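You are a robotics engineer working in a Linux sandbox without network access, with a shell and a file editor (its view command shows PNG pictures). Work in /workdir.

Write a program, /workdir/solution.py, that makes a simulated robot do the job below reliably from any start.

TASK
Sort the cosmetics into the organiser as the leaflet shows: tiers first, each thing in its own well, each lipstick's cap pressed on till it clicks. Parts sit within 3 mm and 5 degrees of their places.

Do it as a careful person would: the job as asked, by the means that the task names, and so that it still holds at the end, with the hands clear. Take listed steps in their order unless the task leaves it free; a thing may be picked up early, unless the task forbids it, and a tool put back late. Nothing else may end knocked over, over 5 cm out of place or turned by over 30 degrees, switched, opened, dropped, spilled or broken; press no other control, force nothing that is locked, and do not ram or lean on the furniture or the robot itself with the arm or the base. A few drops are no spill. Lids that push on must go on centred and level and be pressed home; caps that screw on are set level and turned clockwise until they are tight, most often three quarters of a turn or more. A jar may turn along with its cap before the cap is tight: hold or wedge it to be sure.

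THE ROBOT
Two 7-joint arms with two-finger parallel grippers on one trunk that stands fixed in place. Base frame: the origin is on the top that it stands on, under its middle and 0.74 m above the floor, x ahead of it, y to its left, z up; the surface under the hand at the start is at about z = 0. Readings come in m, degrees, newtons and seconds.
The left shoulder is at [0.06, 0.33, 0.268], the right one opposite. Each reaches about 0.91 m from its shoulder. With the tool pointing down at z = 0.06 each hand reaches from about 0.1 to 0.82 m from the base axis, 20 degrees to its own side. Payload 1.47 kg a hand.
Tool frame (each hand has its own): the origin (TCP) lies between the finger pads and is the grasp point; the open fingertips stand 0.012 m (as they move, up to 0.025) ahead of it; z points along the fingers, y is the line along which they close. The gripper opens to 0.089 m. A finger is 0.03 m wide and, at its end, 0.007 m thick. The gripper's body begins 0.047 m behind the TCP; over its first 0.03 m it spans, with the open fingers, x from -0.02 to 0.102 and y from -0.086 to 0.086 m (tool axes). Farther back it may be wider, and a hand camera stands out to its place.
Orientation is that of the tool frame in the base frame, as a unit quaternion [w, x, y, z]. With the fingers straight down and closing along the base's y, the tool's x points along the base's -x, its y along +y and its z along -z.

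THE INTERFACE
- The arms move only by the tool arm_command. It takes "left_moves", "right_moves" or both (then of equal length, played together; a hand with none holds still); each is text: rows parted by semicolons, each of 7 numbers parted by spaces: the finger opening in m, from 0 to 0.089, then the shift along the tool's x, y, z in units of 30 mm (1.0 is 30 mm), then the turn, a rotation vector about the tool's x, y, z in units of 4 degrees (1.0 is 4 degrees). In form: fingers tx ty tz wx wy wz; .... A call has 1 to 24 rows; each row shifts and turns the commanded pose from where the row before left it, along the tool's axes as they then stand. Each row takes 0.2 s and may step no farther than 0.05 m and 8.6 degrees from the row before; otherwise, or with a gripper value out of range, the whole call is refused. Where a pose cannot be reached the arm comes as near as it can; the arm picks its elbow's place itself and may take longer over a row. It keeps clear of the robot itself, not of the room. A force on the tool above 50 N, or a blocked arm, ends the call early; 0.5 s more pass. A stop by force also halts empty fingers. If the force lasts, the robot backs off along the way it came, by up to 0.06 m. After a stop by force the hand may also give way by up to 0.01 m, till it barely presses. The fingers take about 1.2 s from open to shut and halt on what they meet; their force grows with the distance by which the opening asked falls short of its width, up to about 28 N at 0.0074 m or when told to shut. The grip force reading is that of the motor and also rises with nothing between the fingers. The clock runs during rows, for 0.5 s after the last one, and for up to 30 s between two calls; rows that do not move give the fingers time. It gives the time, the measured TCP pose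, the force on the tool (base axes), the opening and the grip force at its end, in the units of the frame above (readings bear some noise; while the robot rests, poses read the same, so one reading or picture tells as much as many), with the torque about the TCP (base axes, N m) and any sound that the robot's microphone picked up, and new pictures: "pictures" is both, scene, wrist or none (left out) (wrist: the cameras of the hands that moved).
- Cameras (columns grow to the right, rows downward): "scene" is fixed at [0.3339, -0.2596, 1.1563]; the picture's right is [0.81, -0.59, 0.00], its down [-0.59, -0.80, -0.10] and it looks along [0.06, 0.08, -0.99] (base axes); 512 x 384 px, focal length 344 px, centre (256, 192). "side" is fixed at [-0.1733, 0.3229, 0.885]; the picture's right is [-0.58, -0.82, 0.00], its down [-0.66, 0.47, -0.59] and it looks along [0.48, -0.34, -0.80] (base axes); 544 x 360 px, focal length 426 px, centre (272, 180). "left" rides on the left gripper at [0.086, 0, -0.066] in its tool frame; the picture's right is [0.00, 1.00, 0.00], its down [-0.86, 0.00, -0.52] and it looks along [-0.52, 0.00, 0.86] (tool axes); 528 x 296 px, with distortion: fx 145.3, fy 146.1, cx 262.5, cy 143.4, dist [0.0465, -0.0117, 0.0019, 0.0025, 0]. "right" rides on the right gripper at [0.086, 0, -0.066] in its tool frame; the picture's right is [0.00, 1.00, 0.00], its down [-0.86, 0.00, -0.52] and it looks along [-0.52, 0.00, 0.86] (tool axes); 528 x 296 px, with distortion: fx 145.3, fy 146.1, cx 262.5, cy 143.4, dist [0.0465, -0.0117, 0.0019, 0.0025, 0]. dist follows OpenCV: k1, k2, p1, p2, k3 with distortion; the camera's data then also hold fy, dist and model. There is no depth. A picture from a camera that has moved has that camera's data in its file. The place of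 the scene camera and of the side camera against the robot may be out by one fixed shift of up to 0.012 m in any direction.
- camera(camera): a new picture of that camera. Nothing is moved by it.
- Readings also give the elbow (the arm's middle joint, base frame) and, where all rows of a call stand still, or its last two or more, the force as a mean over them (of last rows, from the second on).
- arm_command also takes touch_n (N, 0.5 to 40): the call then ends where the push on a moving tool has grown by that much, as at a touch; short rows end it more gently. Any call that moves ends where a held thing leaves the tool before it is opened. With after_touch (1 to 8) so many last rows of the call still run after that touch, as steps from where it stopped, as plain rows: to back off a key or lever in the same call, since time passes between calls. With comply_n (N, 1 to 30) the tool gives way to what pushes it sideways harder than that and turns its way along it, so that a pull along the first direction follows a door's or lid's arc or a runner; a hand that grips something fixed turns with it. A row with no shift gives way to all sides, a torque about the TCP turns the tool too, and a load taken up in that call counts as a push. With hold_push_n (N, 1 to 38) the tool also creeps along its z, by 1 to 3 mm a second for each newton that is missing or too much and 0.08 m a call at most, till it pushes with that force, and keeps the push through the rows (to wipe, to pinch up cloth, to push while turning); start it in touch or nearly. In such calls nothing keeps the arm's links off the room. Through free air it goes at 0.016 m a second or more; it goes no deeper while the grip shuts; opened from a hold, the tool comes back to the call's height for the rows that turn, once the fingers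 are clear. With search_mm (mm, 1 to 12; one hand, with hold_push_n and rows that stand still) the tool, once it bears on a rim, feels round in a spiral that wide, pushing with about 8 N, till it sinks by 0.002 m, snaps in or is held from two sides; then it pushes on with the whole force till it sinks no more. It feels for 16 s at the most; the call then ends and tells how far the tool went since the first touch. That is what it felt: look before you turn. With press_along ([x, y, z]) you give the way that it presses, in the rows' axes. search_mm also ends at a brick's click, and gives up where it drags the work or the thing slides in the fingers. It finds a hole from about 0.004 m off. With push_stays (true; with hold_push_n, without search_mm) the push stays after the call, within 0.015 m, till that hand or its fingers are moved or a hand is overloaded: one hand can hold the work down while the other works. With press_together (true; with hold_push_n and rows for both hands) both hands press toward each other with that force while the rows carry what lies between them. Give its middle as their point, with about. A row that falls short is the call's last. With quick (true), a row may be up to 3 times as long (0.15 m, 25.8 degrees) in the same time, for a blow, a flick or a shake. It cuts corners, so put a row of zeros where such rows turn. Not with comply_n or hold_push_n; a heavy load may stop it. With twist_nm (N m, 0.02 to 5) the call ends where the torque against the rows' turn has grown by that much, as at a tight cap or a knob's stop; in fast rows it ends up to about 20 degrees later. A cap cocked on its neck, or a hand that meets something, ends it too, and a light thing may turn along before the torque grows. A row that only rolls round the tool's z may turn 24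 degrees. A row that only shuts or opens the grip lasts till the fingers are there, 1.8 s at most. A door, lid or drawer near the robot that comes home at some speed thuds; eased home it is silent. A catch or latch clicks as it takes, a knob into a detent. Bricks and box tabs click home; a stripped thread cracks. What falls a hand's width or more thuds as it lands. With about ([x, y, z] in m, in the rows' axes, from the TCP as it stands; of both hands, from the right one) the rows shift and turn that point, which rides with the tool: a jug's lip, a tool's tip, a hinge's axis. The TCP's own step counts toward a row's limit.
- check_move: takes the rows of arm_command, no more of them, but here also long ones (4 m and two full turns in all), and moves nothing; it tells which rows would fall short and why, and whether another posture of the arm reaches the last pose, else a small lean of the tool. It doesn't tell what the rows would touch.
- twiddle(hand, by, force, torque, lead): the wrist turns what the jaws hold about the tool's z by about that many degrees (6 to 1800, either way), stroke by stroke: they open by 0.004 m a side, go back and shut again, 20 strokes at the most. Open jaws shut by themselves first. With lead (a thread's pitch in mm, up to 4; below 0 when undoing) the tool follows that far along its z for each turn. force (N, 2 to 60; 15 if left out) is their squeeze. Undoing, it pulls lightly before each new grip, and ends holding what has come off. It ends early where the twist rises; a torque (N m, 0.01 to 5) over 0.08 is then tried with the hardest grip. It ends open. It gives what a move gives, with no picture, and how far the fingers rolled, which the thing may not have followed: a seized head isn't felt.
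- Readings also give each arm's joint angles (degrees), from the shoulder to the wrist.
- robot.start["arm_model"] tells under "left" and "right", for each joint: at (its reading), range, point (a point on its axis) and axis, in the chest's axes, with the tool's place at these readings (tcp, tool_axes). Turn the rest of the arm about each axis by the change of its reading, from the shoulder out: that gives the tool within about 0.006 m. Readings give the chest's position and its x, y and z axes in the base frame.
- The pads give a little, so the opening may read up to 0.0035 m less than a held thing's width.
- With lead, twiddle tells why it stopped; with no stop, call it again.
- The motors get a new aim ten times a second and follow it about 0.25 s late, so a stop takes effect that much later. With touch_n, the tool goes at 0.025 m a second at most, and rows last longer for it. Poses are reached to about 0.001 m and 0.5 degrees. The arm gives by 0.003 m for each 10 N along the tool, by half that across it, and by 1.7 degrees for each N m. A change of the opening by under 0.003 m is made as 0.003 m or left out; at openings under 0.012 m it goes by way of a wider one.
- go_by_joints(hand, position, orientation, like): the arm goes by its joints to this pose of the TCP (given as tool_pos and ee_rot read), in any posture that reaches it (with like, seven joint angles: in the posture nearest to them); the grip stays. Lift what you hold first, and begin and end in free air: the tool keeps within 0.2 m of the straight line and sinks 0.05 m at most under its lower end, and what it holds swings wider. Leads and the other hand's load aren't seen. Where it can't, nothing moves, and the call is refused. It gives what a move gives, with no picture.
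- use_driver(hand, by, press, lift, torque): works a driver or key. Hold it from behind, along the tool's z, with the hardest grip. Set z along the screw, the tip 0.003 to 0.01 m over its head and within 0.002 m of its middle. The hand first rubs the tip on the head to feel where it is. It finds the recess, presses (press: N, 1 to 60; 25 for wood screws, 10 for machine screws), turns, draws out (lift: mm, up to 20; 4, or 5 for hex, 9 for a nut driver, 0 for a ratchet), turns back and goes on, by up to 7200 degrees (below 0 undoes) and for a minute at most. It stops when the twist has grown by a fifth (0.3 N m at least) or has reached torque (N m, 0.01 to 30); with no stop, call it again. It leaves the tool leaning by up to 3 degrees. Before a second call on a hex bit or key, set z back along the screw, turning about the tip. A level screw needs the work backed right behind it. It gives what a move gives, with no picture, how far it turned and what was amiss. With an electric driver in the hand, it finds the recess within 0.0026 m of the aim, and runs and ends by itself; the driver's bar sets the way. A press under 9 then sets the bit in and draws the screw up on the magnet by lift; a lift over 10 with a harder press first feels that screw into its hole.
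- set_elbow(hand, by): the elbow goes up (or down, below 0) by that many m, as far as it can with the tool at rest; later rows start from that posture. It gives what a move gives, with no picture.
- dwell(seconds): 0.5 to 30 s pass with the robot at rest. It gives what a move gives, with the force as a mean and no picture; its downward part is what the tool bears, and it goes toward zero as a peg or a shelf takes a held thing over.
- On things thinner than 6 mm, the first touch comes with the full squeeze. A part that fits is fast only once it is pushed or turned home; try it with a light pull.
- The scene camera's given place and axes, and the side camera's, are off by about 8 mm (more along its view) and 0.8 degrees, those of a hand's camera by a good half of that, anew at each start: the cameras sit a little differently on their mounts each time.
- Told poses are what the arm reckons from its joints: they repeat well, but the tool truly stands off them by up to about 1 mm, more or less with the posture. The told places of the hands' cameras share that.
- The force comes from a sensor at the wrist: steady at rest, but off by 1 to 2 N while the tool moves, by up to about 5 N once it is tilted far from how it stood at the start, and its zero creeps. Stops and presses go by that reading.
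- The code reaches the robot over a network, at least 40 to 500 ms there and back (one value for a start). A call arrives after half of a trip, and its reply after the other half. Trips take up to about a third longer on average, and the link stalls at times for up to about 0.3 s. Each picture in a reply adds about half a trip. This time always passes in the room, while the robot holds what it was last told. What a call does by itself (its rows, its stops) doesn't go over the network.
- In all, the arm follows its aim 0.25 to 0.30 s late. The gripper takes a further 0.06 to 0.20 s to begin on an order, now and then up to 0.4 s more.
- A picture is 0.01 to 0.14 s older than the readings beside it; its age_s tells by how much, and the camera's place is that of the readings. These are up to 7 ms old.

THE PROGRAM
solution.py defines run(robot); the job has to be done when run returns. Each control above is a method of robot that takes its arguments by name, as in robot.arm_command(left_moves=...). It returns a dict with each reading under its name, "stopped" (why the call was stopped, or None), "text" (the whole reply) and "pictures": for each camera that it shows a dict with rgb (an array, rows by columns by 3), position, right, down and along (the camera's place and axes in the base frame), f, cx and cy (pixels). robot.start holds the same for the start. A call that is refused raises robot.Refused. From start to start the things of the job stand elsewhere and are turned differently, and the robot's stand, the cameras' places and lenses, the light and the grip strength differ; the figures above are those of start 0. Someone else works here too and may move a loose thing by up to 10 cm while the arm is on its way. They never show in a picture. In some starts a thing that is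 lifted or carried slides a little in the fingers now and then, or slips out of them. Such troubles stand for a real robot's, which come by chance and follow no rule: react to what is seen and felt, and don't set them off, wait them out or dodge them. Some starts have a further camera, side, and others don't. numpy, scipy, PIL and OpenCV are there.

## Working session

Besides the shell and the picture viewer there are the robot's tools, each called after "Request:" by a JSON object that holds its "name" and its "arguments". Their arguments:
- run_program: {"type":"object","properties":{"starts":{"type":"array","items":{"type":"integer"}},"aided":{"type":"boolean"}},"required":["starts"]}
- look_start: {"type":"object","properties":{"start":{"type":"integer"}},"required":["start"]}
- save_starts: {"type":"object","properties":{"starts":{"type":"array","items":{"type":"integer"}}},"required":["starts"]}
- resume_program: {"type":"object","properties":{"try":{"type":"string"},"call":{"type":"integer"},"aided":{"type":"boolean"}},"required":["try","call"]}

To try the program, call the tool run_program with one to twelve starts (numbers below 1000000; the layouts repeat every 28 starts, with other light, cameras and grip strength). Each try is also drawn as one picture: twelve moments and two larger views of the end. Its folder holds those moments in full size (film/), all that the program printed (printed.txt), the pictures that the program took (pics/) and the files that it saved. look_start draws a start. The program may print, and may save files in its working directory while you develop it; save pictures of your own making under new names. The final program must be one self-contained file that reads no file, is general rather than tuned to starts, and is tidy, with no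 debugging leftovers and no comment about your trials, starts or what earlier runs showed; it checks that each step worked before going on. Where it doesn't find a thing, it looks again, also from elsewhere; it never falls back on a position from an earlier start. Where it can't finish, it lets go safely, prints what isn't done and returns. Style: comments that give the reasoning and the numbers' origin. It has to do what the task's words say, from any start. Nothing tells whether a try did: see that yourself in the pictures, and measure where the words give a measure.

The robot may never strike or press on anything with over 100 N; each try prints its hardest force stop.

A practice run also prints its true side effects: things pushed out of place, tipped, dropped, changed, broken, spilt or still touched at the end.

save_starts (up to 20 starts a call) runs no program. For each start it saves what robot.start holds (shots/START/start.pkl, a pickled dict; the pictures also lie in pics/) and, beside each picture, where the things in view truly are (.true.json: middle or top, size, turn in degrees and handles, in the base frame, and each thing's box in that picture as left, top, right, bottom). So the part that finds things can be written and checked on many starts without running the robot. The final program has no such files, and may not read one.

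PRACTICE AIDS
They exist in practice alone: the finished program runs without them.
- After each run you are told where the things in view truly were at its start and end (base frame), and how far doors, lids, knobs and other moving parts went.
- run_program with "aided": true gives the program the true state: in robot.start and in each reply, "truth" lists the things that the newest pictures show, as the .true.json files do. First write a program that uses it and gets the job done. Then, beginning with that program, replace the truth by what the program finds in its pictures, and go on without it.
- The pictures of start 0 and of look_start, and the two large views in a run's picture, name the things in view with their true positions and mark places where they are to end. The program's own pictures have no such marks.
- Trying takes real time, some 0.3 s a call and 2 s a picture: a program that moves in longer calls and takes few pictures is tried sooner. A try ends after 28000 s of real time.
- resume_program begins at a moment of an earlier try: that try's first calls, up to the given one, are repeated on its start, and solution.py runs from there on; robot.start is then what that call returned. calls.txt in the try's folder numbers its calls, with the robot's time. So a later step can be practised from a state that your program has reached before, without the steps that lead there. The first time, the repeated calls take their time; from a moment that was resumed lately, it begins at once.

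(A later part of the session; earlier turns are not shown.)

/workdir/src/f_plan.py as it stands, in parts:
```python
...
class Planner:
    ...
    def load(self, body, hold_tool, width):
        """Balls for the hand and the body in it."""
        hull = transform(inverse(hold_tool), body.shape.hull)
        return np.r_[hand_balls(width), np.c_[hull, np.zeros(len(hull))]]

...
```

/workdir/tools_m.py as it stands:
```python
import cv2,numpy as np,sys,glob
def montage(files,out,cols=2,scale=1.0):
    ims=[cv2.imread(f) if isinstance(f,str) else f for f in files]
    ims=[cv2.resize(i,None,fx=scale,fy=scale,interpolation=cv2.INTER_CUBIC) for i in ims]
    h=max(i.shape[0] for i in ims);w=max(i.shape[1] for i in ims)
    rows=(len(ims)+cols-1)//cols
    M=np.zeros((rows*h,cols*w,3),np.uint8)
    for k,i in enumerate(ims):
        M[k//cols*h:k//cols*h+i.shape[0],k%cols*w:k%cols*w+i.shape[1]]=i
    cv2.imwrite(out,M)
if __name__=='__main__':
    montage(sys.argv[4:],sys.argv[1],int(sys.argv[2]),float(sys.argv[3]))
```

```bash
cd /workdir && cat src/d_arm.py src/e_scene.py
```

```text
# ---------------------------------------------------------------------------------------------
# Arms
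# ---------------------------------------------------------------------------------------------

ROW_SHIFT, ROW_TURN, ROWS_PER_CALL = 30.0, 4.0, 24    # the units and the limit of arm_command
MOST_TURN = 8.0                                        # a row may turn by 8.6
SPARE = np.array([15, 8, 15, 6, 15, 8, 15])            # kept free at the ends of each joint's range
FAST, CARRY, FEEL, CREEP = 45.0, 35.0, 4.0, 1.5        # row lengths; a row takes 0.2 s
TOUCH = 5.0                                            # the force reads 2 N off while moving


class Arm:
    """One arm: its kinematics, the pose that it was last told and what its hand holds."""

    def __init__(self, robot, side):
        self.robot, self.side = robot, side
        self.outward = 1 if side == "left" else -1
        self.reply = robot.start
        model = robot.start["arm_model"][side]
        chest = make_pose(np.multiply(robot.start["chest position"], 1000),
                          np.transpose(robot.start["chest axes"]))
        self.zero, self.limits = np.array(model["at"]), np.array(model["range"])
        self.pivots = transform(chest, np.multiply(model["point"], 1000))
        self.axes = unit(np.array(model["axis"]) @ chest[:3, :3].T)
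        self.tool = chest @ make_pose(np.multiply(model["tcp"], 1000),
                                      np.transpose(model["tool_axes"]))
        self.shoulder = self.pivots[0]
        self.aim = self.pose()
        self.opening = WIDEST
        self.mount, self.tint = CAMERA, np.ones(3)    # the camera's pose on the tool, its gains
        self.doubt = 9                                # pixels by which the mount may be out
        self.held, self.grip = None, None    # the body in the hand and its pose in the tool frame
        self.held_width = None
        self.clicks = 0                      # how many snaps the microphone has heard

    def pose(self):
        w, x, y, z = self.reply[self.side + "_ee_rot"]
        return make_pose(np.multiply(self.reply[self.side + "_tool_pos"], 1000),
                         Rotation.from_quat([x, y, z, w]).as_matrix())

    def width(self):
        return 1000 * self.reply[self.side + "_gripper_width"]

    def joints(self):
        return np.array(self.reply[self.side + "_joint angles"])

    def forward(self, joints):
        """The tool's pose, and each joint's pivot and axis, at these joint angles."""
        pose, pivots, axes = np.eye(4), [], []
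        for pivot, axis, angle in zip(self.pivots, self.axes, joints - self.zero):
            pivots.append(transform(pose, pivot))
            axes.append(pose[:3, :3] @ axis)
            pose = pose @ shift(*pivot) @ turn(*(axis * angle)) @ shift(*-pivot)
        return pose @ self.tool, np.array(pivots), np.array(axes)

    def azimuth(self, pose):
        return heading(pose[:3, 3] - self.shoulder)

    def posture(self, goal):
        """Joint angles for a tool pose, or None where it is out of reach.

        The elbow is kept high, clear of all that stands on the table. It swings out only as far
        as it takes to keep the last joint off the end of its range.
        """
        wrist = goal @ shift(z=-250)
        joints = np.array([self.azimuth(wrist) * self.axes[0, 2], -10, 0, 130, 0, 60, 0.0])
        pose, _, axes = self.forward(joints)
        roll = wrap(heading((inverse(pose) @ goal)[:3, 0]) * (axes[6] @ pose[:3, 2]))
        joints[6] = np.clip(roll, -160, 160)
        for _ in range(40):
            pose, pivots, axes = self.forward(joints)
            miss = np.r_[goal[:3, 3] - pose[:3, 3], 5 * rotation_vector(goal @ inverse(pose))]
            slopes = np.r_[np.radians(np.cross(axes, pose[:3, 3] - pivots)).T, 5 * axes.T]
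            excess = joints - np.clip(joints, self.limits[:, 0] + SPARE, self.limits[:, 1] - SPARE)
            pull = np.array([0, 0, 0.004, 0, 0.002, 0, 0]) + 0.05 * (excess != 0)
            away = np.where(excess != 0, excess, joints)
            step = np.linalg.lstsq(np.r_[slopes, np.diag(pull), 0.003 * np.eye(7)],
                                   np.r_[miss, -pull * away, np.zeros(7)], rcond=None)[0]
            joints += step * min(1, 20 / (abs(step).max() + 1e-9))
            joints = np.clip(joints, self.limits[:, 0] + 4, self.limits[:, 1] - 4)
            if abs(step).max() < 0.3:
                break
        distance, angle = gap(self.forward(joints)[0], goal)
        return joints if distance < 0.5 and angle < 0.2 else None

    @staticmethod
    def line(start, goal, step):
        """Poses along a straight line, a row apart; the start is left out."""
        way, spin = goal[:3, 3] - start[:3, 3], rotation_vector(inverse(start) @ goal)
        count = int(max(np.linalg.norm(way) / step, np.linalg.norm(spin) / MOST_TURN)) + 1
        return [shift(*way * part) @ start @ turn(*spin * part)
                for part in np.arange(1, count + 1) / count]

    def arc(self, start, goal, joints, step):
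        """Poses along an arc round the shoulder, rolled the way that the last joint allows."""
        def polar(pose):
            lean = np.degrees(np.arcsin((turn(z=-tool_yaw(pose)) @ pose)[0, 2]))
            return np.array([np.linalg.norm(pose[:2, 3] - self.shoulder[:2]), self.azimuth(pose),
                             pose[2, 3], tool_yaw(pose), lean])

        first, change = polar(start), polar(goal) - polar(start)
        roll = (joints[6] - self.joints()[6]) * (self.axes[6] @ self.tool[:3, 2])
        change[3] = change[1] - roll + wrap(change[3] - change[1] + roll)
        sweep = np.radians(change[1]) * (first[0] + max(change[0], 0))
        count = int(max(np.linalg.norm([change[0], sweep, change[2]]) / step,
                        np.hypot(change[3], change[4]) / (MOST_TURN - 0.5))) + 1
        poses = []
        for part in np.arange(1, count) / count:
            radius, azimuth, z, yaw, lean = first + part * change
            x, y = self.shoulder[:2] + radius * turn(z=azimuth)[:2, 0]
            poses.append(tool_pose((x, y, z), yaw, lean))
        return poses + self.line(poses[-1] if poses else start, goal, step)

    def follow(self, poses, **options):
        """Sends the poses as rows. Returns why the arm was stopped, or None."""
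        for first in range(0, len(poses), ROWS_PER_CALL):
            rows, before = [], self.aim
            for pose in poses[first:first + ROWS_PER_CALL]:
                step = inverse(before) @ pose
                rows.append(" ".join("%.5f" % value for value in (
                    self.opening / 1000, *step[:3, 3] / ROW_SHIFT,
                    *rotation_vector(step) / ROW_TURN)))
                before = pose
            self.reply = self.robot.arm_command(**{self.side + "_moves": ";".join(rows)}, **options)
            self.clicks += any(word in str(self.reply.get("heard")) for word in ("snap", "click"))
            stopped = self.reply["stopped"]
            self.aim = self.pose() if stopped or "hold_push_n" in options else before
            self.check_hold()
            if stopped:
                return stopped
        return None

    def check_hold(self):
        if self.held is None:
            return
        body = self.held
        body.pose = self.pose() @ self.grip
        if self.width() < 0.4 * self.held_width:
            self.held = None
            raise Lost("the %s has slipped out of the fingers" % body.name, body)

    def move(self, goal, step=FAST, **options):
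        return self.follow(self.line(self.aim, goal, step), **options)

    def by_joints(self, goal, joints):
        x, y, z, w = Rotation.from_matrix(goal[:3, :3]).as_quat().tolist()
        try:
            self.reply = self.robot.go_by_joints(
                hand=self.side, position=(goal[:3, 3] / 1000).tolist(), orientation=[w, x, y, z],
                like=joints.tolist())
        except self.robot.Refused as refusal:
            raise Trouble("the %s arm can't get there: %s" % (self.side, refusal))
        self.aim = goal
        self.check_hold()

    def lift(self, height, step=FAST, **options):
        return self.move(shift(z=height) @ self.aim, step, **options)

    def steer(self, goal, step=FAST, **options):
        """Moves by what the measured pose lacks, which takes out the arm's own slack."""
        return self.move(goal @ inverse(self.pose()) @ self.aim, step, **options)

    def align(self, goal):
        for _ in range(3):
            distance, angle = gap(self.pose(), goal)
            if distance < 0.3 and angle < 0.17 or self.steer(goal, FEEL, touch_n=TOUCH):
                break

    def press(self, force, **options):
        return self.follow([self.aim] * 6, hold_push_n=force, **options)

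    def fingers(self, opening):
        """A row that only works the grip lasts till the fingers are there."""
        self.opening = min(opening, WIDEST)
        self.follow([self.aim] * 3)

    def look(self):
        self.follow([self.aim], pictures="wrist")
        return View(self)


# ---------------------------------------------------------------------------------------------
# Finding things
# ---------------------------------------------------------------------------------------------

def grid_points(xs, ys, step):
    return np.stack(np.meshgrid(np.arange(*xs, step), np.arange(*ys, step), [0.0]), -1).reshape(-1, 3)


def lying(shape):
    """The pose of a round thing on its side, with its middle over the origin."""
    foot = shape.rows[shape.rows[:, 1] < 1, 0].max()
    tilt = np.degrees(np.arctan(((shape.rows[:, 0] - foot) / np.maximum(shape.rows[:, 1], 1)).max()))
    return shift(-shape.height / 2, 0, foot) @ turn(y=90 - tilt) @ turn(z=90 * (shape.crimp > 0))


def reversed_pose(body, pose):
    """The same place, turned half round an upright."""
    centre = body.centre(pose)
    return shift(*centre) @ turn(z=180) @ shift(*-centre) @ pose


class Scene:
    """Where all things are, as far as the pictures have shown."""

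    REACHED = (90, 720), (-800, 620)     # the part of the table that a hand can get to

    def __init__(self, shoulders):
        self.leaflet, self.base = Body("leaflet", LEAFLET), Body("base", BASE)
        self.trays = [Body("blue tray", BLUE_TRAY), Body("dark tray", DARK_TRAY)]
        self.robot = [Body("robot", shape) for shape in (MAST, ARM_FOOT, ARM_FOOT)]
        for body, place in zip(self.robot, [(0, 0)] + shoulders):
            body.pose = shift(*place[:2])
        self.tiers, self.cosmetics, self.caps = [], [], []
        for name, (height, depth, y, names) in TIERS.items():
            self.tiers.append(Body(name, tier(height, names), self.base, shift(0, y, BASE_FLOOR)))
            row = [Body(name, COSMETICS[name], self.tiers[-1], shift(x, 0, height - depth))
                   for x, name in wells(names)]
            self.cosmetics = row + self.cosmetics
        for body in self.cosmetics:
            if body.name.endswith("lipstick"):
                paint = body.name.split()[0]
                self.caps.append(Body(paint + " cap", cap(paint), body, shift(z=CAP_SEAT)))
        self.parts = self.tiers + self.cosmetics + self.caps
        self.clutter = np.zeros((0, 3))      # points on the table where something else may stand

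    def known(self):
        return [body for body in [self.leaflet, self.base] + self.robot + self.trays + self.parts
                if body.pose is not None]

    def floor(self, points):
        """The height of what a loose thing would rest on at these points."""
        heights = np.zeros(len(points))
        for tray in self.trays:
            if tray.pose is not None:
                inside = tray.shape.offset(transform(inverse(tray.pose), points)) < 0
                heights[inside] = tray.shape.rows[-1, 1]
        return heights

    def judge(self, views, body, pose, span):
        """Settles a guess. Gives its merit, the sum of both likenesses, and its pose."""
        others = self.known()
        for span in (span, 3):
            pose = settle(sightings(views, body, pose, others, 5), pose, on_table(body, pose, span))
        return likeness(sightings(views, body, pose, others), pose[None]).sum(), pose

    def refine(self, views, bodies, arm=None):
        others = self.known()
        adjust([seen for body in bodies for seen in sightings(views, body, body.pose, others)],
               {body: on_table(body, body.pose, 4) for body in bodies}, arm)

    def guesses(self, views, body, rest, cells, count, step):
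        """The likest places among the cells, best first, each with its merit."""
        shape = body.shape
        cells = np.c_[cells[:, :2], self.floor(cells) if shape.round else cells[:, 2]]
        for other in self.known():
            if other is not body and other not in self.trays:
                cells = cells[other.distance(cells + [0, 0, 9]) > 4]
        whole_turn = shape.round and rest[2, 2] < 0.9
        yaws = np.arange(0, 360 if whole_turn else 180, 15) if spins(body, rest) else [0]
        found = [self.judge(views, body, pose, step)
                 for pose in (candidates(views, body, rest, cells, yaws, count) if len(cells) else [])]
        return sorted(found, key=lambda guess: -guess[0])

    def find_leaflet(self, views):
        """Its footprint has bare wood before it and on both sides. It faces the robot."""
        line = np.linspace(0, 1, 12)[:, None]
        sides = [((-200, -75, 0) + line * (400, 0, 0), np.array([0, -9, 0]))] + [
            ((210 * way, -65, 0) + line * (0, 120, 0), np.array([9 * way, 0, 0])) for way in (-1, 1)]
        probes = np.vstack([points + way * out for way in (1, -1) for points, out in sides])
        bare = bare_table(views, grid_points((0, 1100), (-1100, 1100), 4.0)).reshape(550, 275)
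        poses = spread_out(grid_points((450, 800), (-700, 500), 8.0), np.arange(-106, -73, 2))
        x, y, _ = np.round(transform_all(poses, probes) / 4).astype(int).T
        outside, inside = bare[y + 275, x].reshape(2, -1, len(poses)).mean(1)
        if (outside - inside).max() > 0.8:
            self.leaflet.pose = poses[(outside - inside).argmax()] @ LEAFLET_REST

    def find_fixed(self, views):
        if self.leaflet.pose is None:
            self.find_leaflet(views)
        for body in [self.base] + self.trays:
            if body.pose is None:
                found = self.guesses(views, body, np.eye(4), grid_points(*self.REACHED, 24.0), 3, 24)
                if found and found[0][0] > 1.05:
                    pose = found[0][1]       # its front, -y, is toward the robot
                    body.pose = pose if pose[0, 1] > 0 else pose @ turn(z=180)

    def share_out(self, offers, least):
        """Gives each body the best place offered to it, surest first, and no place to two."""
        for merit, body, pose in sorted(offers, key=lambda offer: -offer[0]):
            if body.pose is None and merit > least:
                core = transform(pose, body.shape.skin * [0.6, 0.6, 1])
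                if all(other.distance(core).min() > -1 for other in self.parts if other.pose is not None):
                    body.pose, body.merit = pose, merit

    def find_tiers(self, views, cells):
        """The tiers look alike; their heights and their wells' sizes tell which, and which way."""
        for _ in range(2):
            missing = [body for body in self.tiers if body.pose is None]
            offers = []
            for body in missing:
                for _, pose in self.guesses(views, body, np.eye(4), cells, len(missing) + 1, 14):
                    for way in (pose, reversed_pose(body, pose)):
                        merit, way = self.judge(views, body, way, 6)
                        offers.append((merit, body, way))
            self.share_out(offers, 1.0)

    def find_round(self, views, bodies, cells, least, rests):
        offers = []
        for body in bodies:
            for rest in rests if body.pose is None else ():
                rest = lying(body.shape) if rest == "lying" else np.eye(4)
                offers += [(merit, body, pose) for merit, pose
                           in self.guesses(views, body, rest, cells, 3, 5)]
        self.share_out(offers, least)

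    def face_labels(self):
        """In the trays the labels face the tray's front. Knowing that keeps them to the front."""
        for body in self.cosmetics:
            for tray in self.trays:
                if body.pose is not None and tray.pose is not None and body.upright() and (
                        tray.shape.offset(transform(inverse(tray.pose), body.centre())) < 0):
                    yaw = heading(tray.pose[:3, 0]) - heading(body.pose[:3, 0])
                    body.pose = body.pose @ turn(z=180 * round(yaw / 180) if body.shape.crimp else yaw)

    def note_clutter(self, views):
        points = grid_points((0, 820), (-900, 720), 12.0)
        points = points[bare_table(views, points) < 0]
        for body in self.known():
            points = points[body.distance(points) > 15]
        self.clutter = points

    def free_spots(self, body):
        """Places on the bare table, with the room round each."""
        spots = grid_points((200, 560), (-700, 560), 30.0)
        room = np.min([other.distance(spots + [0, 0, 10]) for other in self.known() if other is not body]
                      + [np.linalg.norm(spots - point, axis=1) for point in self.clutter], axis=0)
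        inside = self.floor(spots) > 0
        return spots[(room > 55) & ~inside], room[(room > 55) & ~inside]
```

```bash
cd /workdir && cat src/f_plan.py; cat dev/rec.py dev/logs.py dev/vw.py dev/t_survey.py
```

```text
# ---------------------------------------------------------------------------------------------
# Choosing how to hold a thing
# ---------------------------------------------------------------------------------------------

PAD_LENGTH = 36.0
FINGER_PLAY = 5.0      # between an open finger and the thing
LEAN = 35.0            # a lying thing is taken 55 off the upright and stood up at 35 the other way


class Hold:
    """A way to hold a body, given by the pose of the fingertips in the body's frame."""

    def __init__(self, body, tips, cost=0.0):
        points = transform(inverse(tips), body.shape.skin)
        between = points[(abs(points[:, 0]) < 16) & (points[:, 2] < 2)]
        self.width = 2 * abs(between[between[:, 2] > -PAD_LENGTH, 1]).max()
        self.opening = 2 * (abs(between[:, 1]).max() + FINGER_PLAY)
        self.tool, self.cost = tips @ shift(z=-fingertip(self.width)), cost


def upright_holds(body):
    if not body.shape.round:      # a tier is taken by its top 11, which stands over its neighbour's
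        return [Hold(body, tool_pose((x, 0, body.shape.height - 11), yaw), abs(x) / 8)
                for x in (0, -20, 20) for yaw in (0, 180)]
    heights = TIP_HEIGHTS.get(body.name) or TIP_HEIGHTS[body.name.split()[-1]]
    return [Hold(body, tool_pose((0, 0, z), yaw), 1.5 * rank) for rank, z in enumerate(heights)
            for yaw in range(0, 360, 180 if body.shape.crimp else 15)]


def unrolled(pose):
    """The turn about a lying body's own axis that points its x down."""
    return turn(z=heading(-pose[2, :2]))


def across_holds(body):
    """From straight above, across the middle of a lying body; the tips stay 3 over the floor."""
    middle, roll = 0.45 * body.shape.height, unrolled(body.pose)
    depth = (lying(body.shape) @ shift(z=middle))[2, 3] - 3
    return [Hold(body, roll @ shift(min(depth, 12), 0, middle) @ turn(y=90) @ turn(z=yaw))
            for yaw in (0, 180)]


def leaning_hold(body, pose):
    """From the top end of a lying body; the tips' lower corners stay 3 over the floor."""
    z = min(0.45 * body.shape.height, 0.5 * (body.shape.rows[2, 1] + 10))
    rise = 15.5 - (lying(body.shape) @ shift(z=z))[2, 3]
    return Hold(body, unrolled(pose) @ tool_pose((-max(rise, 0), 0, z), 0, LEAN))


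def hand_balls(opening):
    return np.r_[finger_balls(opening), HOUSING]


class Planner:
    """Weighs tool poses by the room round the hand and by how well the arm reaches them."""

    def __init__(self, scene, arms):
        self.scene, self.arms = scene, arms
        self.working = arms[0]       # the other arm waits out of the way

    def room(self, poses, balls, ignored):
        """The least distance from the balls, at any of the poses, to anything on the table."""
        points = transform_all(np.array(poses), balls[:, :3]).reshape(-1, 3)
        radii, least = np.tile(balls[:, 3], len(poses)), 99.0
        for body in self.scene.known():
            if body not in ignored:
                near = np.linalg.norm(points - body.centre(), axis=1) < body.shape.reach + radii + 20
                least = np.min(body.distance(points[near]) - radii[near], initial=least)
        return least

    def raised(self, pose, balls, held=None):
        """The pose over this one at which the balls pass over all that stands on the table."""
        tops = [body.top() for body in self.scene.parts if body.pose is not None and body is not held]
        # Someone may have moved the tallest thing, 116 high, so that much is always kept.
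        lowest = (transform(pose, balls[:, :3])[:, 2] - balls[:, 3]).min()
        return shift(z=max(tops + [116]) + 18 - lowest) @ pose

    def load(self, body, hold_tool, width):
        """Balls for the hand and the body in it."""
        hull = transform(inverse(hold_tool), body.shape.hull)
        return np.r_[hand_balls(width), np.c_[hull, np.zeros(len(hull))]]

    def stance(self, arm, tool, body, hold, under=None):
        """The cost of working on the body at this tool pose, coming down from above."""
        if np.linalg.norm(tool[:2, 3] - arm.shoulder[:2]) > 780:
            return np.inf
        balls = hand_balls(hold.opening)
        balls[:len(balls) - len(HOUSING), 2] += 0.5 * (fingertip(hold.width) - fingertip(hold.opening))
        # The tips work 2 or 3 over the floor on purpose, so what is under them isn't counted.
        room = self.room([shift(z=z) @ tool for z in (4, 25, 50, 80, 120)], balls, (body, under))
        if room < 1.5 or transform(tool, HOUSING[:, :3])[:, 2].min() < 28:
            return np.inf
        postures = [arm.posture(pose) for pose in (
            tool, self.raised(tool, self.load(body, hold.tool, hold.width), body))]
        if any(joints is None for joints in postures):
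            return np.inf
        foot = (tool @ inverse(hold.tool))[:3, 3] + [0, 0, 20]
        sight = np.linspace(foot, transform(tool, CAMERA[:3, 3]), 16)
        hidden = self.room([np.eye(4)], np.c_[sight, np.full(16, 6)], (body, under)) < 0
        spare = np.min([np.minimum(q - arm.limits[:, 0], arm.limits[:, 1] - q) for q in postures], 0)
        return (max(0, 10 - room) ** 2 / 8 + 1.5 * hidden + abs(postures[0][[2, 4]]).sum() / 60
                + np.maximum(0, 25 - spare).sum() / 10)

    def choose(self, body, holds, goals, arms=None, under=None, in_hand=False):
        """The cheapest arm, hold and goal. Goals come as (pose, cost)."""
        costs, best, least = {}, None, np.inf

        def stance(arm, pose, hold, under):
            key = arm, round(hold.opening), (np.round(pose @ hold.tool, 1) + 0.0).tobytes()
            if key not in costs:
                costs[key] = self.stance(arm, pose @ hold.tool, body, hold, under)
            return costs[key]

        goals = sorted(goals, key=lambda goal: goal[1])
        for arm in arms or self.arms:
            for hold in holds:
                cost = hold.cost + (arm is not self.working)
                if cost < least and not in_hand:
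                    cost += stance(arm, body.pose, hold, None)
                for goal, extra in goals:
                    if cost + extra >= least:
                        break
                    total = cost + extra + stance(arm, goal, hold, under)
                    if total < least:
                        best, least = (arm, hold, goal), total
        return best, least

    def homeward(self, body):
        """Into its place, with the label to the front if the fingers have room for that."""
        turns = [0] if not body.shape.round else range(0, 360, 180 if body.shape.crimp else 15)
        goals = [(body.home() @ turn(z=yaw), 4.0 * (yaw > 0 and body not in self.scene.caps))
                 for yaw in turns]
        return self.choose(body, upright_holds(body), goals, under=body.holder)

    def spots(self, body, count):
        """The best free spots: roomy, near the body's home, and with their cost."""
        spots, room = self.scene.free_spots(body)
        home = body.holder.centre() if body.holder.done else self.scene.base.centre()
        costs = (np.maximum(0, 110 - room) / 10 + np.linalg.norm(spots - home, axis=1) / 150
                 + np.maximum(0, 300 - np.min([np.linalg.norm(spots[:, :2] - arm.shoulder[:2], axis=1)
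                                               for arm in self.arms], 0)) / 30)
        chosen = []
        while len(chosen) < count and len(spots):
            k = costs.argmin()
            chosen.append((spots[k], costs[k]))
            apart = np.linalg.norm(spots - spots[k], axis=1) > 100
            spots, costs = spots[apart], costs[apart]
        return chosen

    def aside(self, body, holds, rest, **options):
        goals = [(shift(*spot) @ turn(z=yaw) @ rest, cost) for spot, cost in self.spots(body, 5)
                 for yaw in range(0, 360, 30)]
        return self.choose(body, holds, goals, **options)

    def standing_up(self, body):
        """Stands a lying body up, or else lays it where the leaning hand can get at it."""
        plan, cost = self.aside(body, [leaning_hold(body, body.pose)], np.eye(4))
        if cost < 12:
            return plan
        rest, goals = lying(body.shape) @ inverse(unrolled(body.pose)), []
        if body.shape.crimp:
            rest = rest @ inverse(unrolled(lying(body.shape))) @ inverse(turn(z=0))
        for spot, cost in self.spots(body, 4):
            for yaw in range(0, 360, 30):
                goal = shift(*spot) @ turn(z=yaw) @ rest
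                hold = leaning_hold(body, goal)
                goals.append((goal, cost + min(self.stance(arm, goal @ hold.tool, body, hold)
                                               for arm in self.arms)))
        return self.choose(body, across_holds(body), goals)[0] or plan




class _Recorder:
    def __init__(self, robot):
        self._r = robot; self.start = robot.start; self.Refused = robot.Refused
        self._log = [('start', {}, self._strip(robot.start))]
    def _strip(self, r):
        r = dict(r); r['pictures'] = {k: {a: (b if a != 'rgb' else int(b.astype('int64').sum())) for a, b in p.items()} for k, p in r.get('pictures', {}).items()}
        return r
    def __getattr__(self, name):
        def call(**kw):
            try:
                r = getattr(self._r, name)(**kw)
            except self.Refused as e:
                self._log.append((name, kw, str(e))); raise
            self._log.append((name, kw, self._strip(r)))
            if len(self._log) % 40 == 0: self._save()
            return r
        return call
    def _save(self):
        import pickle
        pickle.dump(self._log, open('log.pkl', 'wb'))


_run = run


def run(robot):
    rec = _Recorder(robot)
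    try:
        _run(rec)
    finally:
        rec._save()
import pickle,glob,cv2,numpy as np,json,os,sys,types
ROOT='/workdir/'
np.set_printoptions(suppress=True,precision=2,linewidth=200)
def load_log(run):
    """calls of a run with their pictures put back in"""
    log=pickle.load(open(ROOT+'runs/%s/log.pkl'%run,'rb'))
    ims={}
    for f in glob.glob(ROOT+'runs/%s/pics/*.png'%run):
        im=cv2.imread(f)[:,:,::-1].copy(); ims[int(im.astype('int64').sum())]=im
    for name,kw,r in log:
        if isinstance(r,dict):
            for p in r['pictures'].values(): p['rgb']=ims.get(p['rgb'])
    return log
def truth(s):
    T={}
    for f in glob.glob(ROOT+'shots/%d/pics/*.true.json'%(s%28)):
        d=json.load(open(f))
        for t in (d if isinstance(d,list) else d.get('things',d)): T[(t['name'],tuple(t['centre']))]=t
    return list(T.values())
def module(parts='abcde'):
    m=types.ModuleType('S')
    for f in sorted(glob.glob(ROOT+'src/[%s]*_*.py'%parts)):
        exec(compile(open(f).read(),f,'exec'),m.__dict__)
    return m
sys.path.insert(0,ROOT)
from tools_m import montage
SURVEYS=['012_start0']+['013_start%d'%s for s in (1,2,4,5,6,8,11,14,21,23)]
from logs import *
S=module('abcde')
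class Rb: pass
def views(run,upto=None):
    log=load_log(run);rb=Rb();rb.start=log[0][2]
    arms={s:S.Arm(rb,s) for s in('left','right')};V=[]
    for n,kw,r in log[1:upto]:
        if isinstance(r,dict):
            for s in arms:
                if s in r['pictures']:
                    arms[s].reply=r;V.append(S.View(arms[s]))
    return arms,V
def show(v,bodies=(),sc=2,mask=True,others=None):
    im=v.rgb[:,:,::-1].copy()
    if mask: im[~v.clear]=im[~v.clear]//2+np.array([40,0,40],np.uint8)
    im=cv2.resize(im,None,fx=sc,fy=sc,interpolation=cv2.INTER_CUBIC)
    for b in bodies:
        if b.pose is None: continue
        s=S.Sighting(v,b,b.pose,[o for o in (others or bodies) if o.pose is not None])
        for u in (v.project(S.transform(b.pose,s.points))[0]+.5)*sc-.5:
            cv2.circle(im,(int(u[0]*16),int(u[1]*16)),10,(0,255,0),-1,cv2.LINE_AA,4)
    return im
WIDEST=89.0
def View(a): return None
def go(a,T):
    q=a.posture(T)
    if q is None: print('no ik',a.side,T[:3,3]);return False
    s=a.follow(a.arc(a.aim,T,q,FAST))
    d=abs(a.joints()-q).max();g=gap(a.pose(),T)
    if s or g[0]>2.5: print(a.side,T[:3,3].round(),round(tool_yaw(T)),'dq %.0f gap %.1f %.1f'%(d,*g),q.round(),a.joints().round() if d>10 else '',s or '')
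    if d>50 or g[0]>2 or g[1]>1:
        try: a.by_joints(T,q)
        except Trouble as e: print(e)
    return True
def run(robot):
    L,R=Arm(robot,'left'),Arm(robot,'right')
    for a in (L,R):
        a.move(shift(z=max(0,300-a.aim[2,3]))@a.aim)
    park=lambda a: go(a,tool_pose((130,700*a.outward,300),-100*a.outward+0))
    park(L)
    for a,ys in ((R,(-50,-250,-450,-650)),(L,(450,250,50))):
        for y in ys[::-a.outward if False else 1]:
            if go(a,tool_pose((460,y,230),-90*a.outward)): a.look()
        for y in ys[::-1]:
            if go(a,tool_pose((260,y,230),90*a.outward)): a.look()
        for x,y,z,yaw in ((400,-150,160,-60),(330,-150,160,30),(300,-100,160,120)) if a is R else ((400,100,160,60),(330,150,160,-30),(300,100,160,-120)):
            if go(a,tool_pose((x,y,z),yaw)): a.look()
        a.move(shift(z=100)@a.aim)
        park(a)
        robot.camera(camera='scene')
```

View /workdir/start0/pics/000_scene.png

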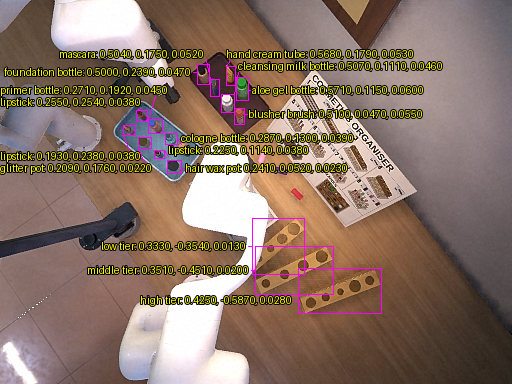

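View /workdir/start0/pics/000_side.png

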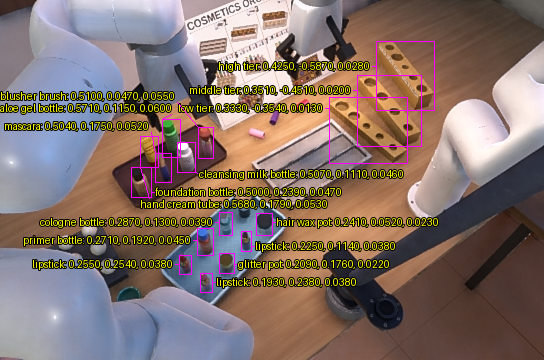

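```bash
cd /workdir && cat dev/t11.py dev/t3.py dev/gt.py dev/t15.py dev/close.py tools_m.py; ls runs; python3 -c "
import json
d=json.load(open('shots/0/pics/000_scene.true.json'))
for t in (d if isinstance(d,list) else d.get('things',d)): print({k:v for k,v in t.items() if k!='box'})
"
```

```text
from gt import *
import time
OUT=pickle.load(open('cal3.pkl','rb'));ims=[]
for run in SURVEYS[int(sys.argv[1])::2]:
    arms,V=views(run);T=truth_bodies(int(run.split('start')[1]));t=time.time()
    for a in arms.values():
        W=[v for v in V if v.arm is a];a.mount=S.rough_mount(W);a.doubt=3
        for v in W: v.refresh()
        a.tint=S.white_balance(W)
    for v in V: v.refresh()
    sc=S.Scene();ml=sc.find_leaflet(V);sc.find_fixed(V);t1=time.time()
    for a in arms.values():
        W=[v for v in V if v.arm is a];K=[sc.base]
        S.adjust([sg for b in K for sg in S.sightings(W,b,b.pose,sc.known())],{b:S.on_table(b) for b in K},a)
        for v in W: v.refresh()
    of=sc.find_tiers(V,sc.tiers);t2=time.time()
    g=S.grid_points(*sc.REACHED,5.)
    of+=sc.find_round(V,sc.cosmetics,g[sc.floor(g)>0],.5);t3=time.time()
    of+=sc.find_round(V,sc.caps,g,.5,True);t4=time.time()
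    print(run,'leaf %.2f'%ml,sc.leaflet.pose[:2,3].round(),'t',np.diff([t,t1,t2,t3,t4]).round())
    for b in sc.parts:
        if b.pose is None: print(b.name,'NONE',end=' | ');continue
        tt=T.get(b.name) or T.get(b.name.split()[-1]);e=min(np.linalg.norm((b.pose-p)[:2,3]) for p in tt) if tt else -1
        oth=max([m for m,bb,p in of if bb is b and (S.gap(p,b.pose)[0]>8 or S.gap(p,b.pose)[1]>90)]+[-1])
        ye=abs(S.wrap(S.heading(b.pose[:3,0])-S.heading(tt[0][:3,0]))) if 'tier' in b.name else 0
        print('%s %.2f/%.2f%s'%(b.name[:6],b.merit,oth,' E%.0f,%.0f'%(e,ye) if e>2 or ye>3 else ''),end=' | ')
    print()
    pickle.dump(dict(mount={k:a.mount for k,a in arms.items()},tint={k:a.tint for k,a in arms.items()},pose={b.name:b.pose for b in sc.known()}),open('../tmp/sc_%s.pkl'%run,'wb'))
from vw import *
import time
def tint(views):
    g=np.stack(np.meshgrid(np.arange(100,560,12),np.arange(-700,600,12),[0]),-1).reshape(-1,3)
    L=[]
    for v in views:
        c=v.cells(g);ok=v.clear[c]&(np.linalg.norm(g-v.eye,axis=1)<500);L.append(np.log(v.rgb[c][ok]+8.))
    L=np.vstack(L);ch=L-L.mean(1,keepdims=True);w0=np.log(np.add(S.WOOD,8.));c=w0-w0.mean()
    for wd in (.15,.1,.07,.05,.05):
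        w=np.exp(-((ch-c)**2).sum(1)/2/wd**2);c=w@ch/w.sum()
    return np.exp(w@L/w.sum())-8,w.sum()/len(w)
def truth_bodies(s):
    B={}
    nm={'hand cream tube':'tube','aloe gel bottle':'aloe','blusher brush':'blusher','cologne bottle':'cologne','primer bottle':'primer','foundation bottle':'foundation','cleansing milk bottle':'milk','glitter pot':'glitter','hair wax pot':'wax','kabuki brush':'kabuki'}
    for t in truth(s):
        n=nm.get(t['name'],t['name'])
        P=S.shift(t['centre'][0]*1000,t['centre'][1]*1000,t['foot_top_z'][0]*1000)@S.turn(z=t['yaw'])
        B.setdefault(n,[]).append(P)
    return B
if __name__=='__main__':
  for run in SURVEYS:
    arms,V=views(run)
    print(run,[(tint([v for v in V if v.arm is a])) for a in arms.values()],sorted((k,len(v)) for k,v in truth_bodies(int(run.split('start')[1])).items() if k not in S.COSMETICS and k not in S.TIERS))
from t3 import *
import pickle
def world(run,cal='cal2.pkl'):
    C=pickle.load(open(cal,'rb'))[run];arms,V=views(run)
    for k,a in arms.items(): a.mount=C['mount'][k];a.tint=C['tint'][k];a.doubt=2
    for v in V: v.refresh()
    B={}
    for n,p in C['pose'].items():
        sh=S.COSMETICS.get(n) or {'leaflet':S.LEAFLET,'base':S.BASE,'blue tray':S.BLUE_TRAY,'dark tray':S.DARK_TRAY}.get(n) or (S.tier(S.TIERS[n][0],S.TIERS[n][3]) if n in S.TIERS else S.cap(n.split()[0]) if n.endswith('cap') else S.COSMETICS['red lipstick'])
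        B[n]=S.Body(n,sh);B[n].pose=p
    return arms,V,B
from t12 import *
for run in SURVEYS:
    arms,V,sc=world2(run)
    for b in sc.caps:
        S.adjust(S.sightings(V,b,b.pose,sc.known()),{b:S.on_table(b)})
        out=[[],[]]
        for v in V:
            eye=S.transform(S.inverse(b.pose),v.eye);d=np.linalg.norm(eye)
            for e,(z,sg) in enumerate(((0,-1),(42,1))):
                f=sg*(eye[2]-z)/d
                if f<.3 or d>420: continue
                disc=S.transform(b.pose,b.shape.ring(4,z,8)[0]);up=b.pose[2,:3];side=S.transform(b.pose,np.array([up*10.5+[0,0,zz] for zz in(10,16,21,26,32)]))
                if not v.clear[v.cells(disc)].all() or not v.clear[v.cells(side)].all(): continue
                ray=disc[0]+np.outer(np.arange(5,200,5),S.unit(v.eye-disc[0]))
                if min(o.distance(ray).min() for o in sc.known() if o is not b)<2: continue
                L=np.log((v.smooth+8)*v.arm.tint).mean(2);px=21*f*v.lens[0,0]/v.project(disc)[1][0]
                out[e].append((px,np.median(L[v.cells(disc)])-np.median(L[v.cells(side)]),np.median(L[v.cells(disc)])))
        print(run[4:],b.name[:4],*[' '.join('%.0f:%.2f'%o[:2] for o in sorted(oo)[::-1][:3])+' |' for oo in out])
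from gt import *
import glob,json
def close_views():
    C=pickle.load(open('cal2.pkl','rb'))['012_start0'];arms,_=views('012_start0',2)
    for k,a in arms.items(): a.mount=C['mount'][k];a.tint=C['tint'][k];a.doubt=2
    TH={}
    for h,t,r in pickle.load(open('../runs/008_start0/log.pkl','rb')):
        arms[h].reply=r;TH.setdefault(t,[]).append(S.View(arms[h]))
    f6=sorted(glob.glob('../runs/006_start0/pics/*_right.png'));P6=[]
    from scipy.spatial.transform import Rotation
    for f in f6:
        d=json.load(open(f[:-3]+'json'));d['rgb']=cv2.imread(f)[:,:,::-1].copy()
        T=S.make_pose(np.array(d['position'])*1000,np.transpose([d[k] for k in('right','down','along')]))@S.inverse(S.CAMERA)
        x,y,z,w=Rotation.from_matrix(T[:3,:3]).as_quat()
        arms['right'].reply={'pictures':{'right':d},'right_tool_pos':T[:3,3]/1000,'right_ee_rot':[w,x,y,z],'right_gripper_width':.0888}
        P6.append(S.View(arms['right']))
    TH['aloe']=P6[-12:-6];TH['blusher']=P6[-6:];TH['org']=P6[-16:-12];TH['tier']=P6[1:-16]
    return arms,TH
def crop(v,b,others=(),size=150,dots=True,r=None):
    c=v.project(b.centre()[None]);u=c[0][0];r=r or max(12,1.15*b.shape.reach*v.lens[0,0]/c[1][0]);sc=size/2/r
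    M=np.array([[sc,0,size/2-u[0]*sc],[0,sc,size/2-u[1]*sc]])
    im=cv2.warpAffine(np.clip((v.rgb+8.)*v.arm.tint*1.25-8,0,255).astype(np.uint8)[:,:,::-1],M,(size,size),flags=cv2.INTER_CUBIC)
    if dots:
        s=S.Sighting(v,b,b.pose,others)
        for q in v.project(S.transform(b.pose,s.points))[0]@M[:,:2].T+M[:,2]: cv2.circle(im,(int(q[0]*16),int(q[1]*16)),12,(0,255,0),-1,cv2.LINE_AA,4)
    return im
if __name__=='__main__':
    arms,TH=close_views();print({k:len(v) for k,v in TH.items()})
    _,V,B=world('012_start0');print({k:b.pose[:3,3].round() for k,b in B.items()})
def fit_profile(seen,shape,reach=2):
    R=shape.rows;n=len(R);A=np.eye(2*n)/1.5**2;bb=np.zeros(2*n)
    for sg in seen:
        loc,found,ac,w=sg.measure(sg.body.pose,reach);P=S.transform(sg.body.pose,loc)
        sl,px=S.slopes_of(sg.view,P,ac);miss=((found-px)*ac).sum(1);sl=sl@sg.body.pose[:3,:3]
        off=shape.offset(loc);out=S.unit(np.c_[shape.offset(loc+[.05,0,0])-off,shape.offset(loc+[0,.05,0])-off]);q=np.c_[off,loc[:,2]]
        ts=[np.clip((q-a)@(b-a)/((b-a)@(b-a)),0,1) for a,b in zip(R,R[1:])]
        seg=np.argmin([np.linalg.norm(q-a-t[:,None]*(b-a),axis=1) for a,b,t in zip(R,R[1:],ts)],0);i=np.arange(len(q));t=np.array(ts)[seg,i]
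        J=np.zeros((len(q),n,2));g=np.c_[(sl[:,:2]*out).sum(1),sl[:,2]]
        J[i,seg]+=g*(1-t)[:,None];J[i,seg+1]+=g*t[:,None];J=J.reshape(len(q),-1);w=w/(1+(miss/1.)**2)
        A+=J.T*w@J;bb+=J.T*w@miss
    return R+np.linalg.solve(A,bb).reshape(n,2),np.sqrt(np.diag(np.linalg.inv(A))).reshape(n,2)
import cv2,numpy as np,sys,glob
def montage(files,out,cols=2,scale=1.0):
    ims=[cv2.imread(f) if isinstance(f,str) else f for f in files]
    ims=[cv2.resize(i,None,fx=scale,fy=scale,interpolation=cv2.INTER_CUBIC) for i in ims]
    h=max(i.shape[0] for i in ims);w=max(i.shape[1] for i in ims)
    rows=(len(ims)+cols-1)//cols
    M=np.zeros((rows*h,cols*w,3),np.uint8)
    for k,i in enumerate(ims):
        M[k//cols*h:k//cols*h+i.shape[0],k%cols*w:k%cols*w+i.shape[1]]=i
    cv2.imwrite(out,M)
if __name__=='__main__':
    montage(sys.argv[4:],sys.argv[1],int(sys.argv[2]),float(sys.argv[3]))
003_start0
004_start0
005_start0
006_start0
007_start0
008_start0
009_start0
010_start0
012_start0
013_start1
013_start11
013_start14
013_start2
013_start21
013_start23
013_start4
013_start5
013_start6
013_start8
{'name': 'low tier', 'centre': [0.333, -0.354, 0.013], 'size': [0.25, 0.046, 0.025], 'yaw': 3.0, 'tilt': 0, 'foot_top_z': [0.0, 0.025]}
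{'name': 'lipstick', 'centre': [0.255, 0.254, 0.038], 'size': [0.021, 0.021, 0.07], 'yaw': -75.0, 'tilt': 0, 'foot_top_z': [0.003, 0.073]}
{'name': 'lipstick', 'centre': [0.193, 0.238, 0.038], 'size': [0.021, 0.021, 0.07], 'yaw': -75.0, 'tilt': 0, 'foot_top_z': [0.003, 0.073]}
{'name': 'lipstick', 'centre': [0.225, 0.114, 0.038], 'size': [0.021, 0.021, 0.07], 'yaw': -75.0, 'tilt': 0, 'foot_top_z': [0.003, 0.073]}
{'name': 'glitter pot', 'centre': [0.209, 0.176, 0.022], 'size': [0.031, 0.031, 0.037], 'yaw': -75.0, 'tilt': 0, 'foot_top_z': [0.003, 0.04]}
{'name': 'hair wax pot', 'centre': [0.241, 0.052, 0.023], 'size': [0.037, 0.037, 0.04], 'yaw': -75.0, 'tilt': 0, 'foot_top_z': [0.003, 0.043]}
{'name': 'middle tier', 'centre': [0.351, -0.451, 0.02], 'size': [0.25, 0.046, 0.04], 'yaw': -12.0, 'tilt': 0, 'foot_top_z': [0.0, 0.04]}
{'name': 'cologne bottle', 'centre': [0.287, 0.13, 0.039], 'size': [0.025, 0.025, 0.072], 'yaw': -75.0, 'tilt': 0, 'foot_top_z': [0.003, 0.075]}
{'name': 'primer bottle', 'centre': [0.271, 0.192, 0.045], 'size': [0.028, 0.028, 0.084], 'yaw': -75.0, 'tilt': 0, 'foot_top_z': [0.003, 0.087]}
{'name': 'foundation bottle', 'centre': [0.5, 0.239, 0.047], 'size': [0.032, 0.032, 0.086], 'yaw': -87.0, 'tilt': 0, 'foot_top_z': [0.004, 0.09]}
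{'name': 'cleansing milk bottle', 'centre': [0.507, 0.111, 0.046], 'size': [0.036, 0.036, 0.084], 'yaw': -87.0, 'tilt': 0, 'foot_top_z': [0.004, 0.088]}
{'name': 'high tier', 'centre': [0.425, -0.587, 0.028], 'size': [0.25, 0.046, 0.055], 'yaw': 163.0, 'tilt': 0, 'foot_top_z': [0.0, 0.055]}
{'name': 'hand cream tube', 'centre': [0.568, 0.179, 0.053], 'size': [0.034, 0.026, 0.098], 'yaw': -87.0, 'tilt': 0, 'foot_top_z': [0.004, 0.102]}
{'name': 'aloe gel bottle', 'centre': [0.571, 0.115, 0.06], 'size': [0.035, 0.035, 0.112], 'yaw': -87.0, 'tilt': 0, 'foot_top_z': [0.004, 0.116]}
{'name': 'mascara', 'centre': [0.504, 0.175, 0.052], 'size': [0.019, 0.019, 0.096], 'yaw': -87.0, 'tilt': 0, 'foot_top_z': [0.004, 0.1]}
{'name': 'blusher brush', 'centre': [0.51, 0.047, 0.055], 'size': [0.031, 0.031, 0.102], 'yaw': -87.0, 'tilt': 0, 'foot_top_z': [0.004, 0.106]}
```

```bash
cd /workdir && ls tmp | head -50; ls runs/003_start0 runs/003_start0/pics runs/004_start0/pics | head -60
```

```text
a.png
b.png
o0
o1
sc_012_start0.pkl
sc_013_start1.pkl
sc_013_start11.pkl
sc_013_start14.pkl
sc_013_start2.pkl
sc_013_start21.pkl
sc_013_start23.pkl
sc_013_start4.pkl
sc_013_start5.pkl
sc_013_start6.pkl
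sc_013_start8.pkl
runs/003_start0:
calls.txt
film
film.png
pics
printed.txt
solution.py

runs/003_start0/pics:
000_left.json
000_left.png
000_right.json
000_right.png
000_scene.json
000_scene.png
000_side.json
000_side.png
001_right.json
001_right.png
001_scene.json
001_scene.png
002_right.json
002_right.png
003_right.json
003_right.png
004_right.json
004_right.png
005_right.json
005_right.png
007_right.json
007_right.png
008_right.json
008_right.png

runs/004_start0/pics:
000_left.json
000_left.png
000_right.json
000_right.png
000_scene.json
000_scene.png
000_side.json
000_side.png
005_right.json
005_right.png
007_right.json
007_right.png
008_right.json
008_right.png
009_right.json
009_right.png
011_right.json
011_right.png
012_right.json
012_right.png
013_right.json
013_right.png
014_right.json
014_right.png
016_right.json
```

```bash
cd /workdir && python3 tools_m.py tmp/a.png 2 1.0 runs/003_start0/pics/00[2-8]_right.png
```

```text
(no output)
```

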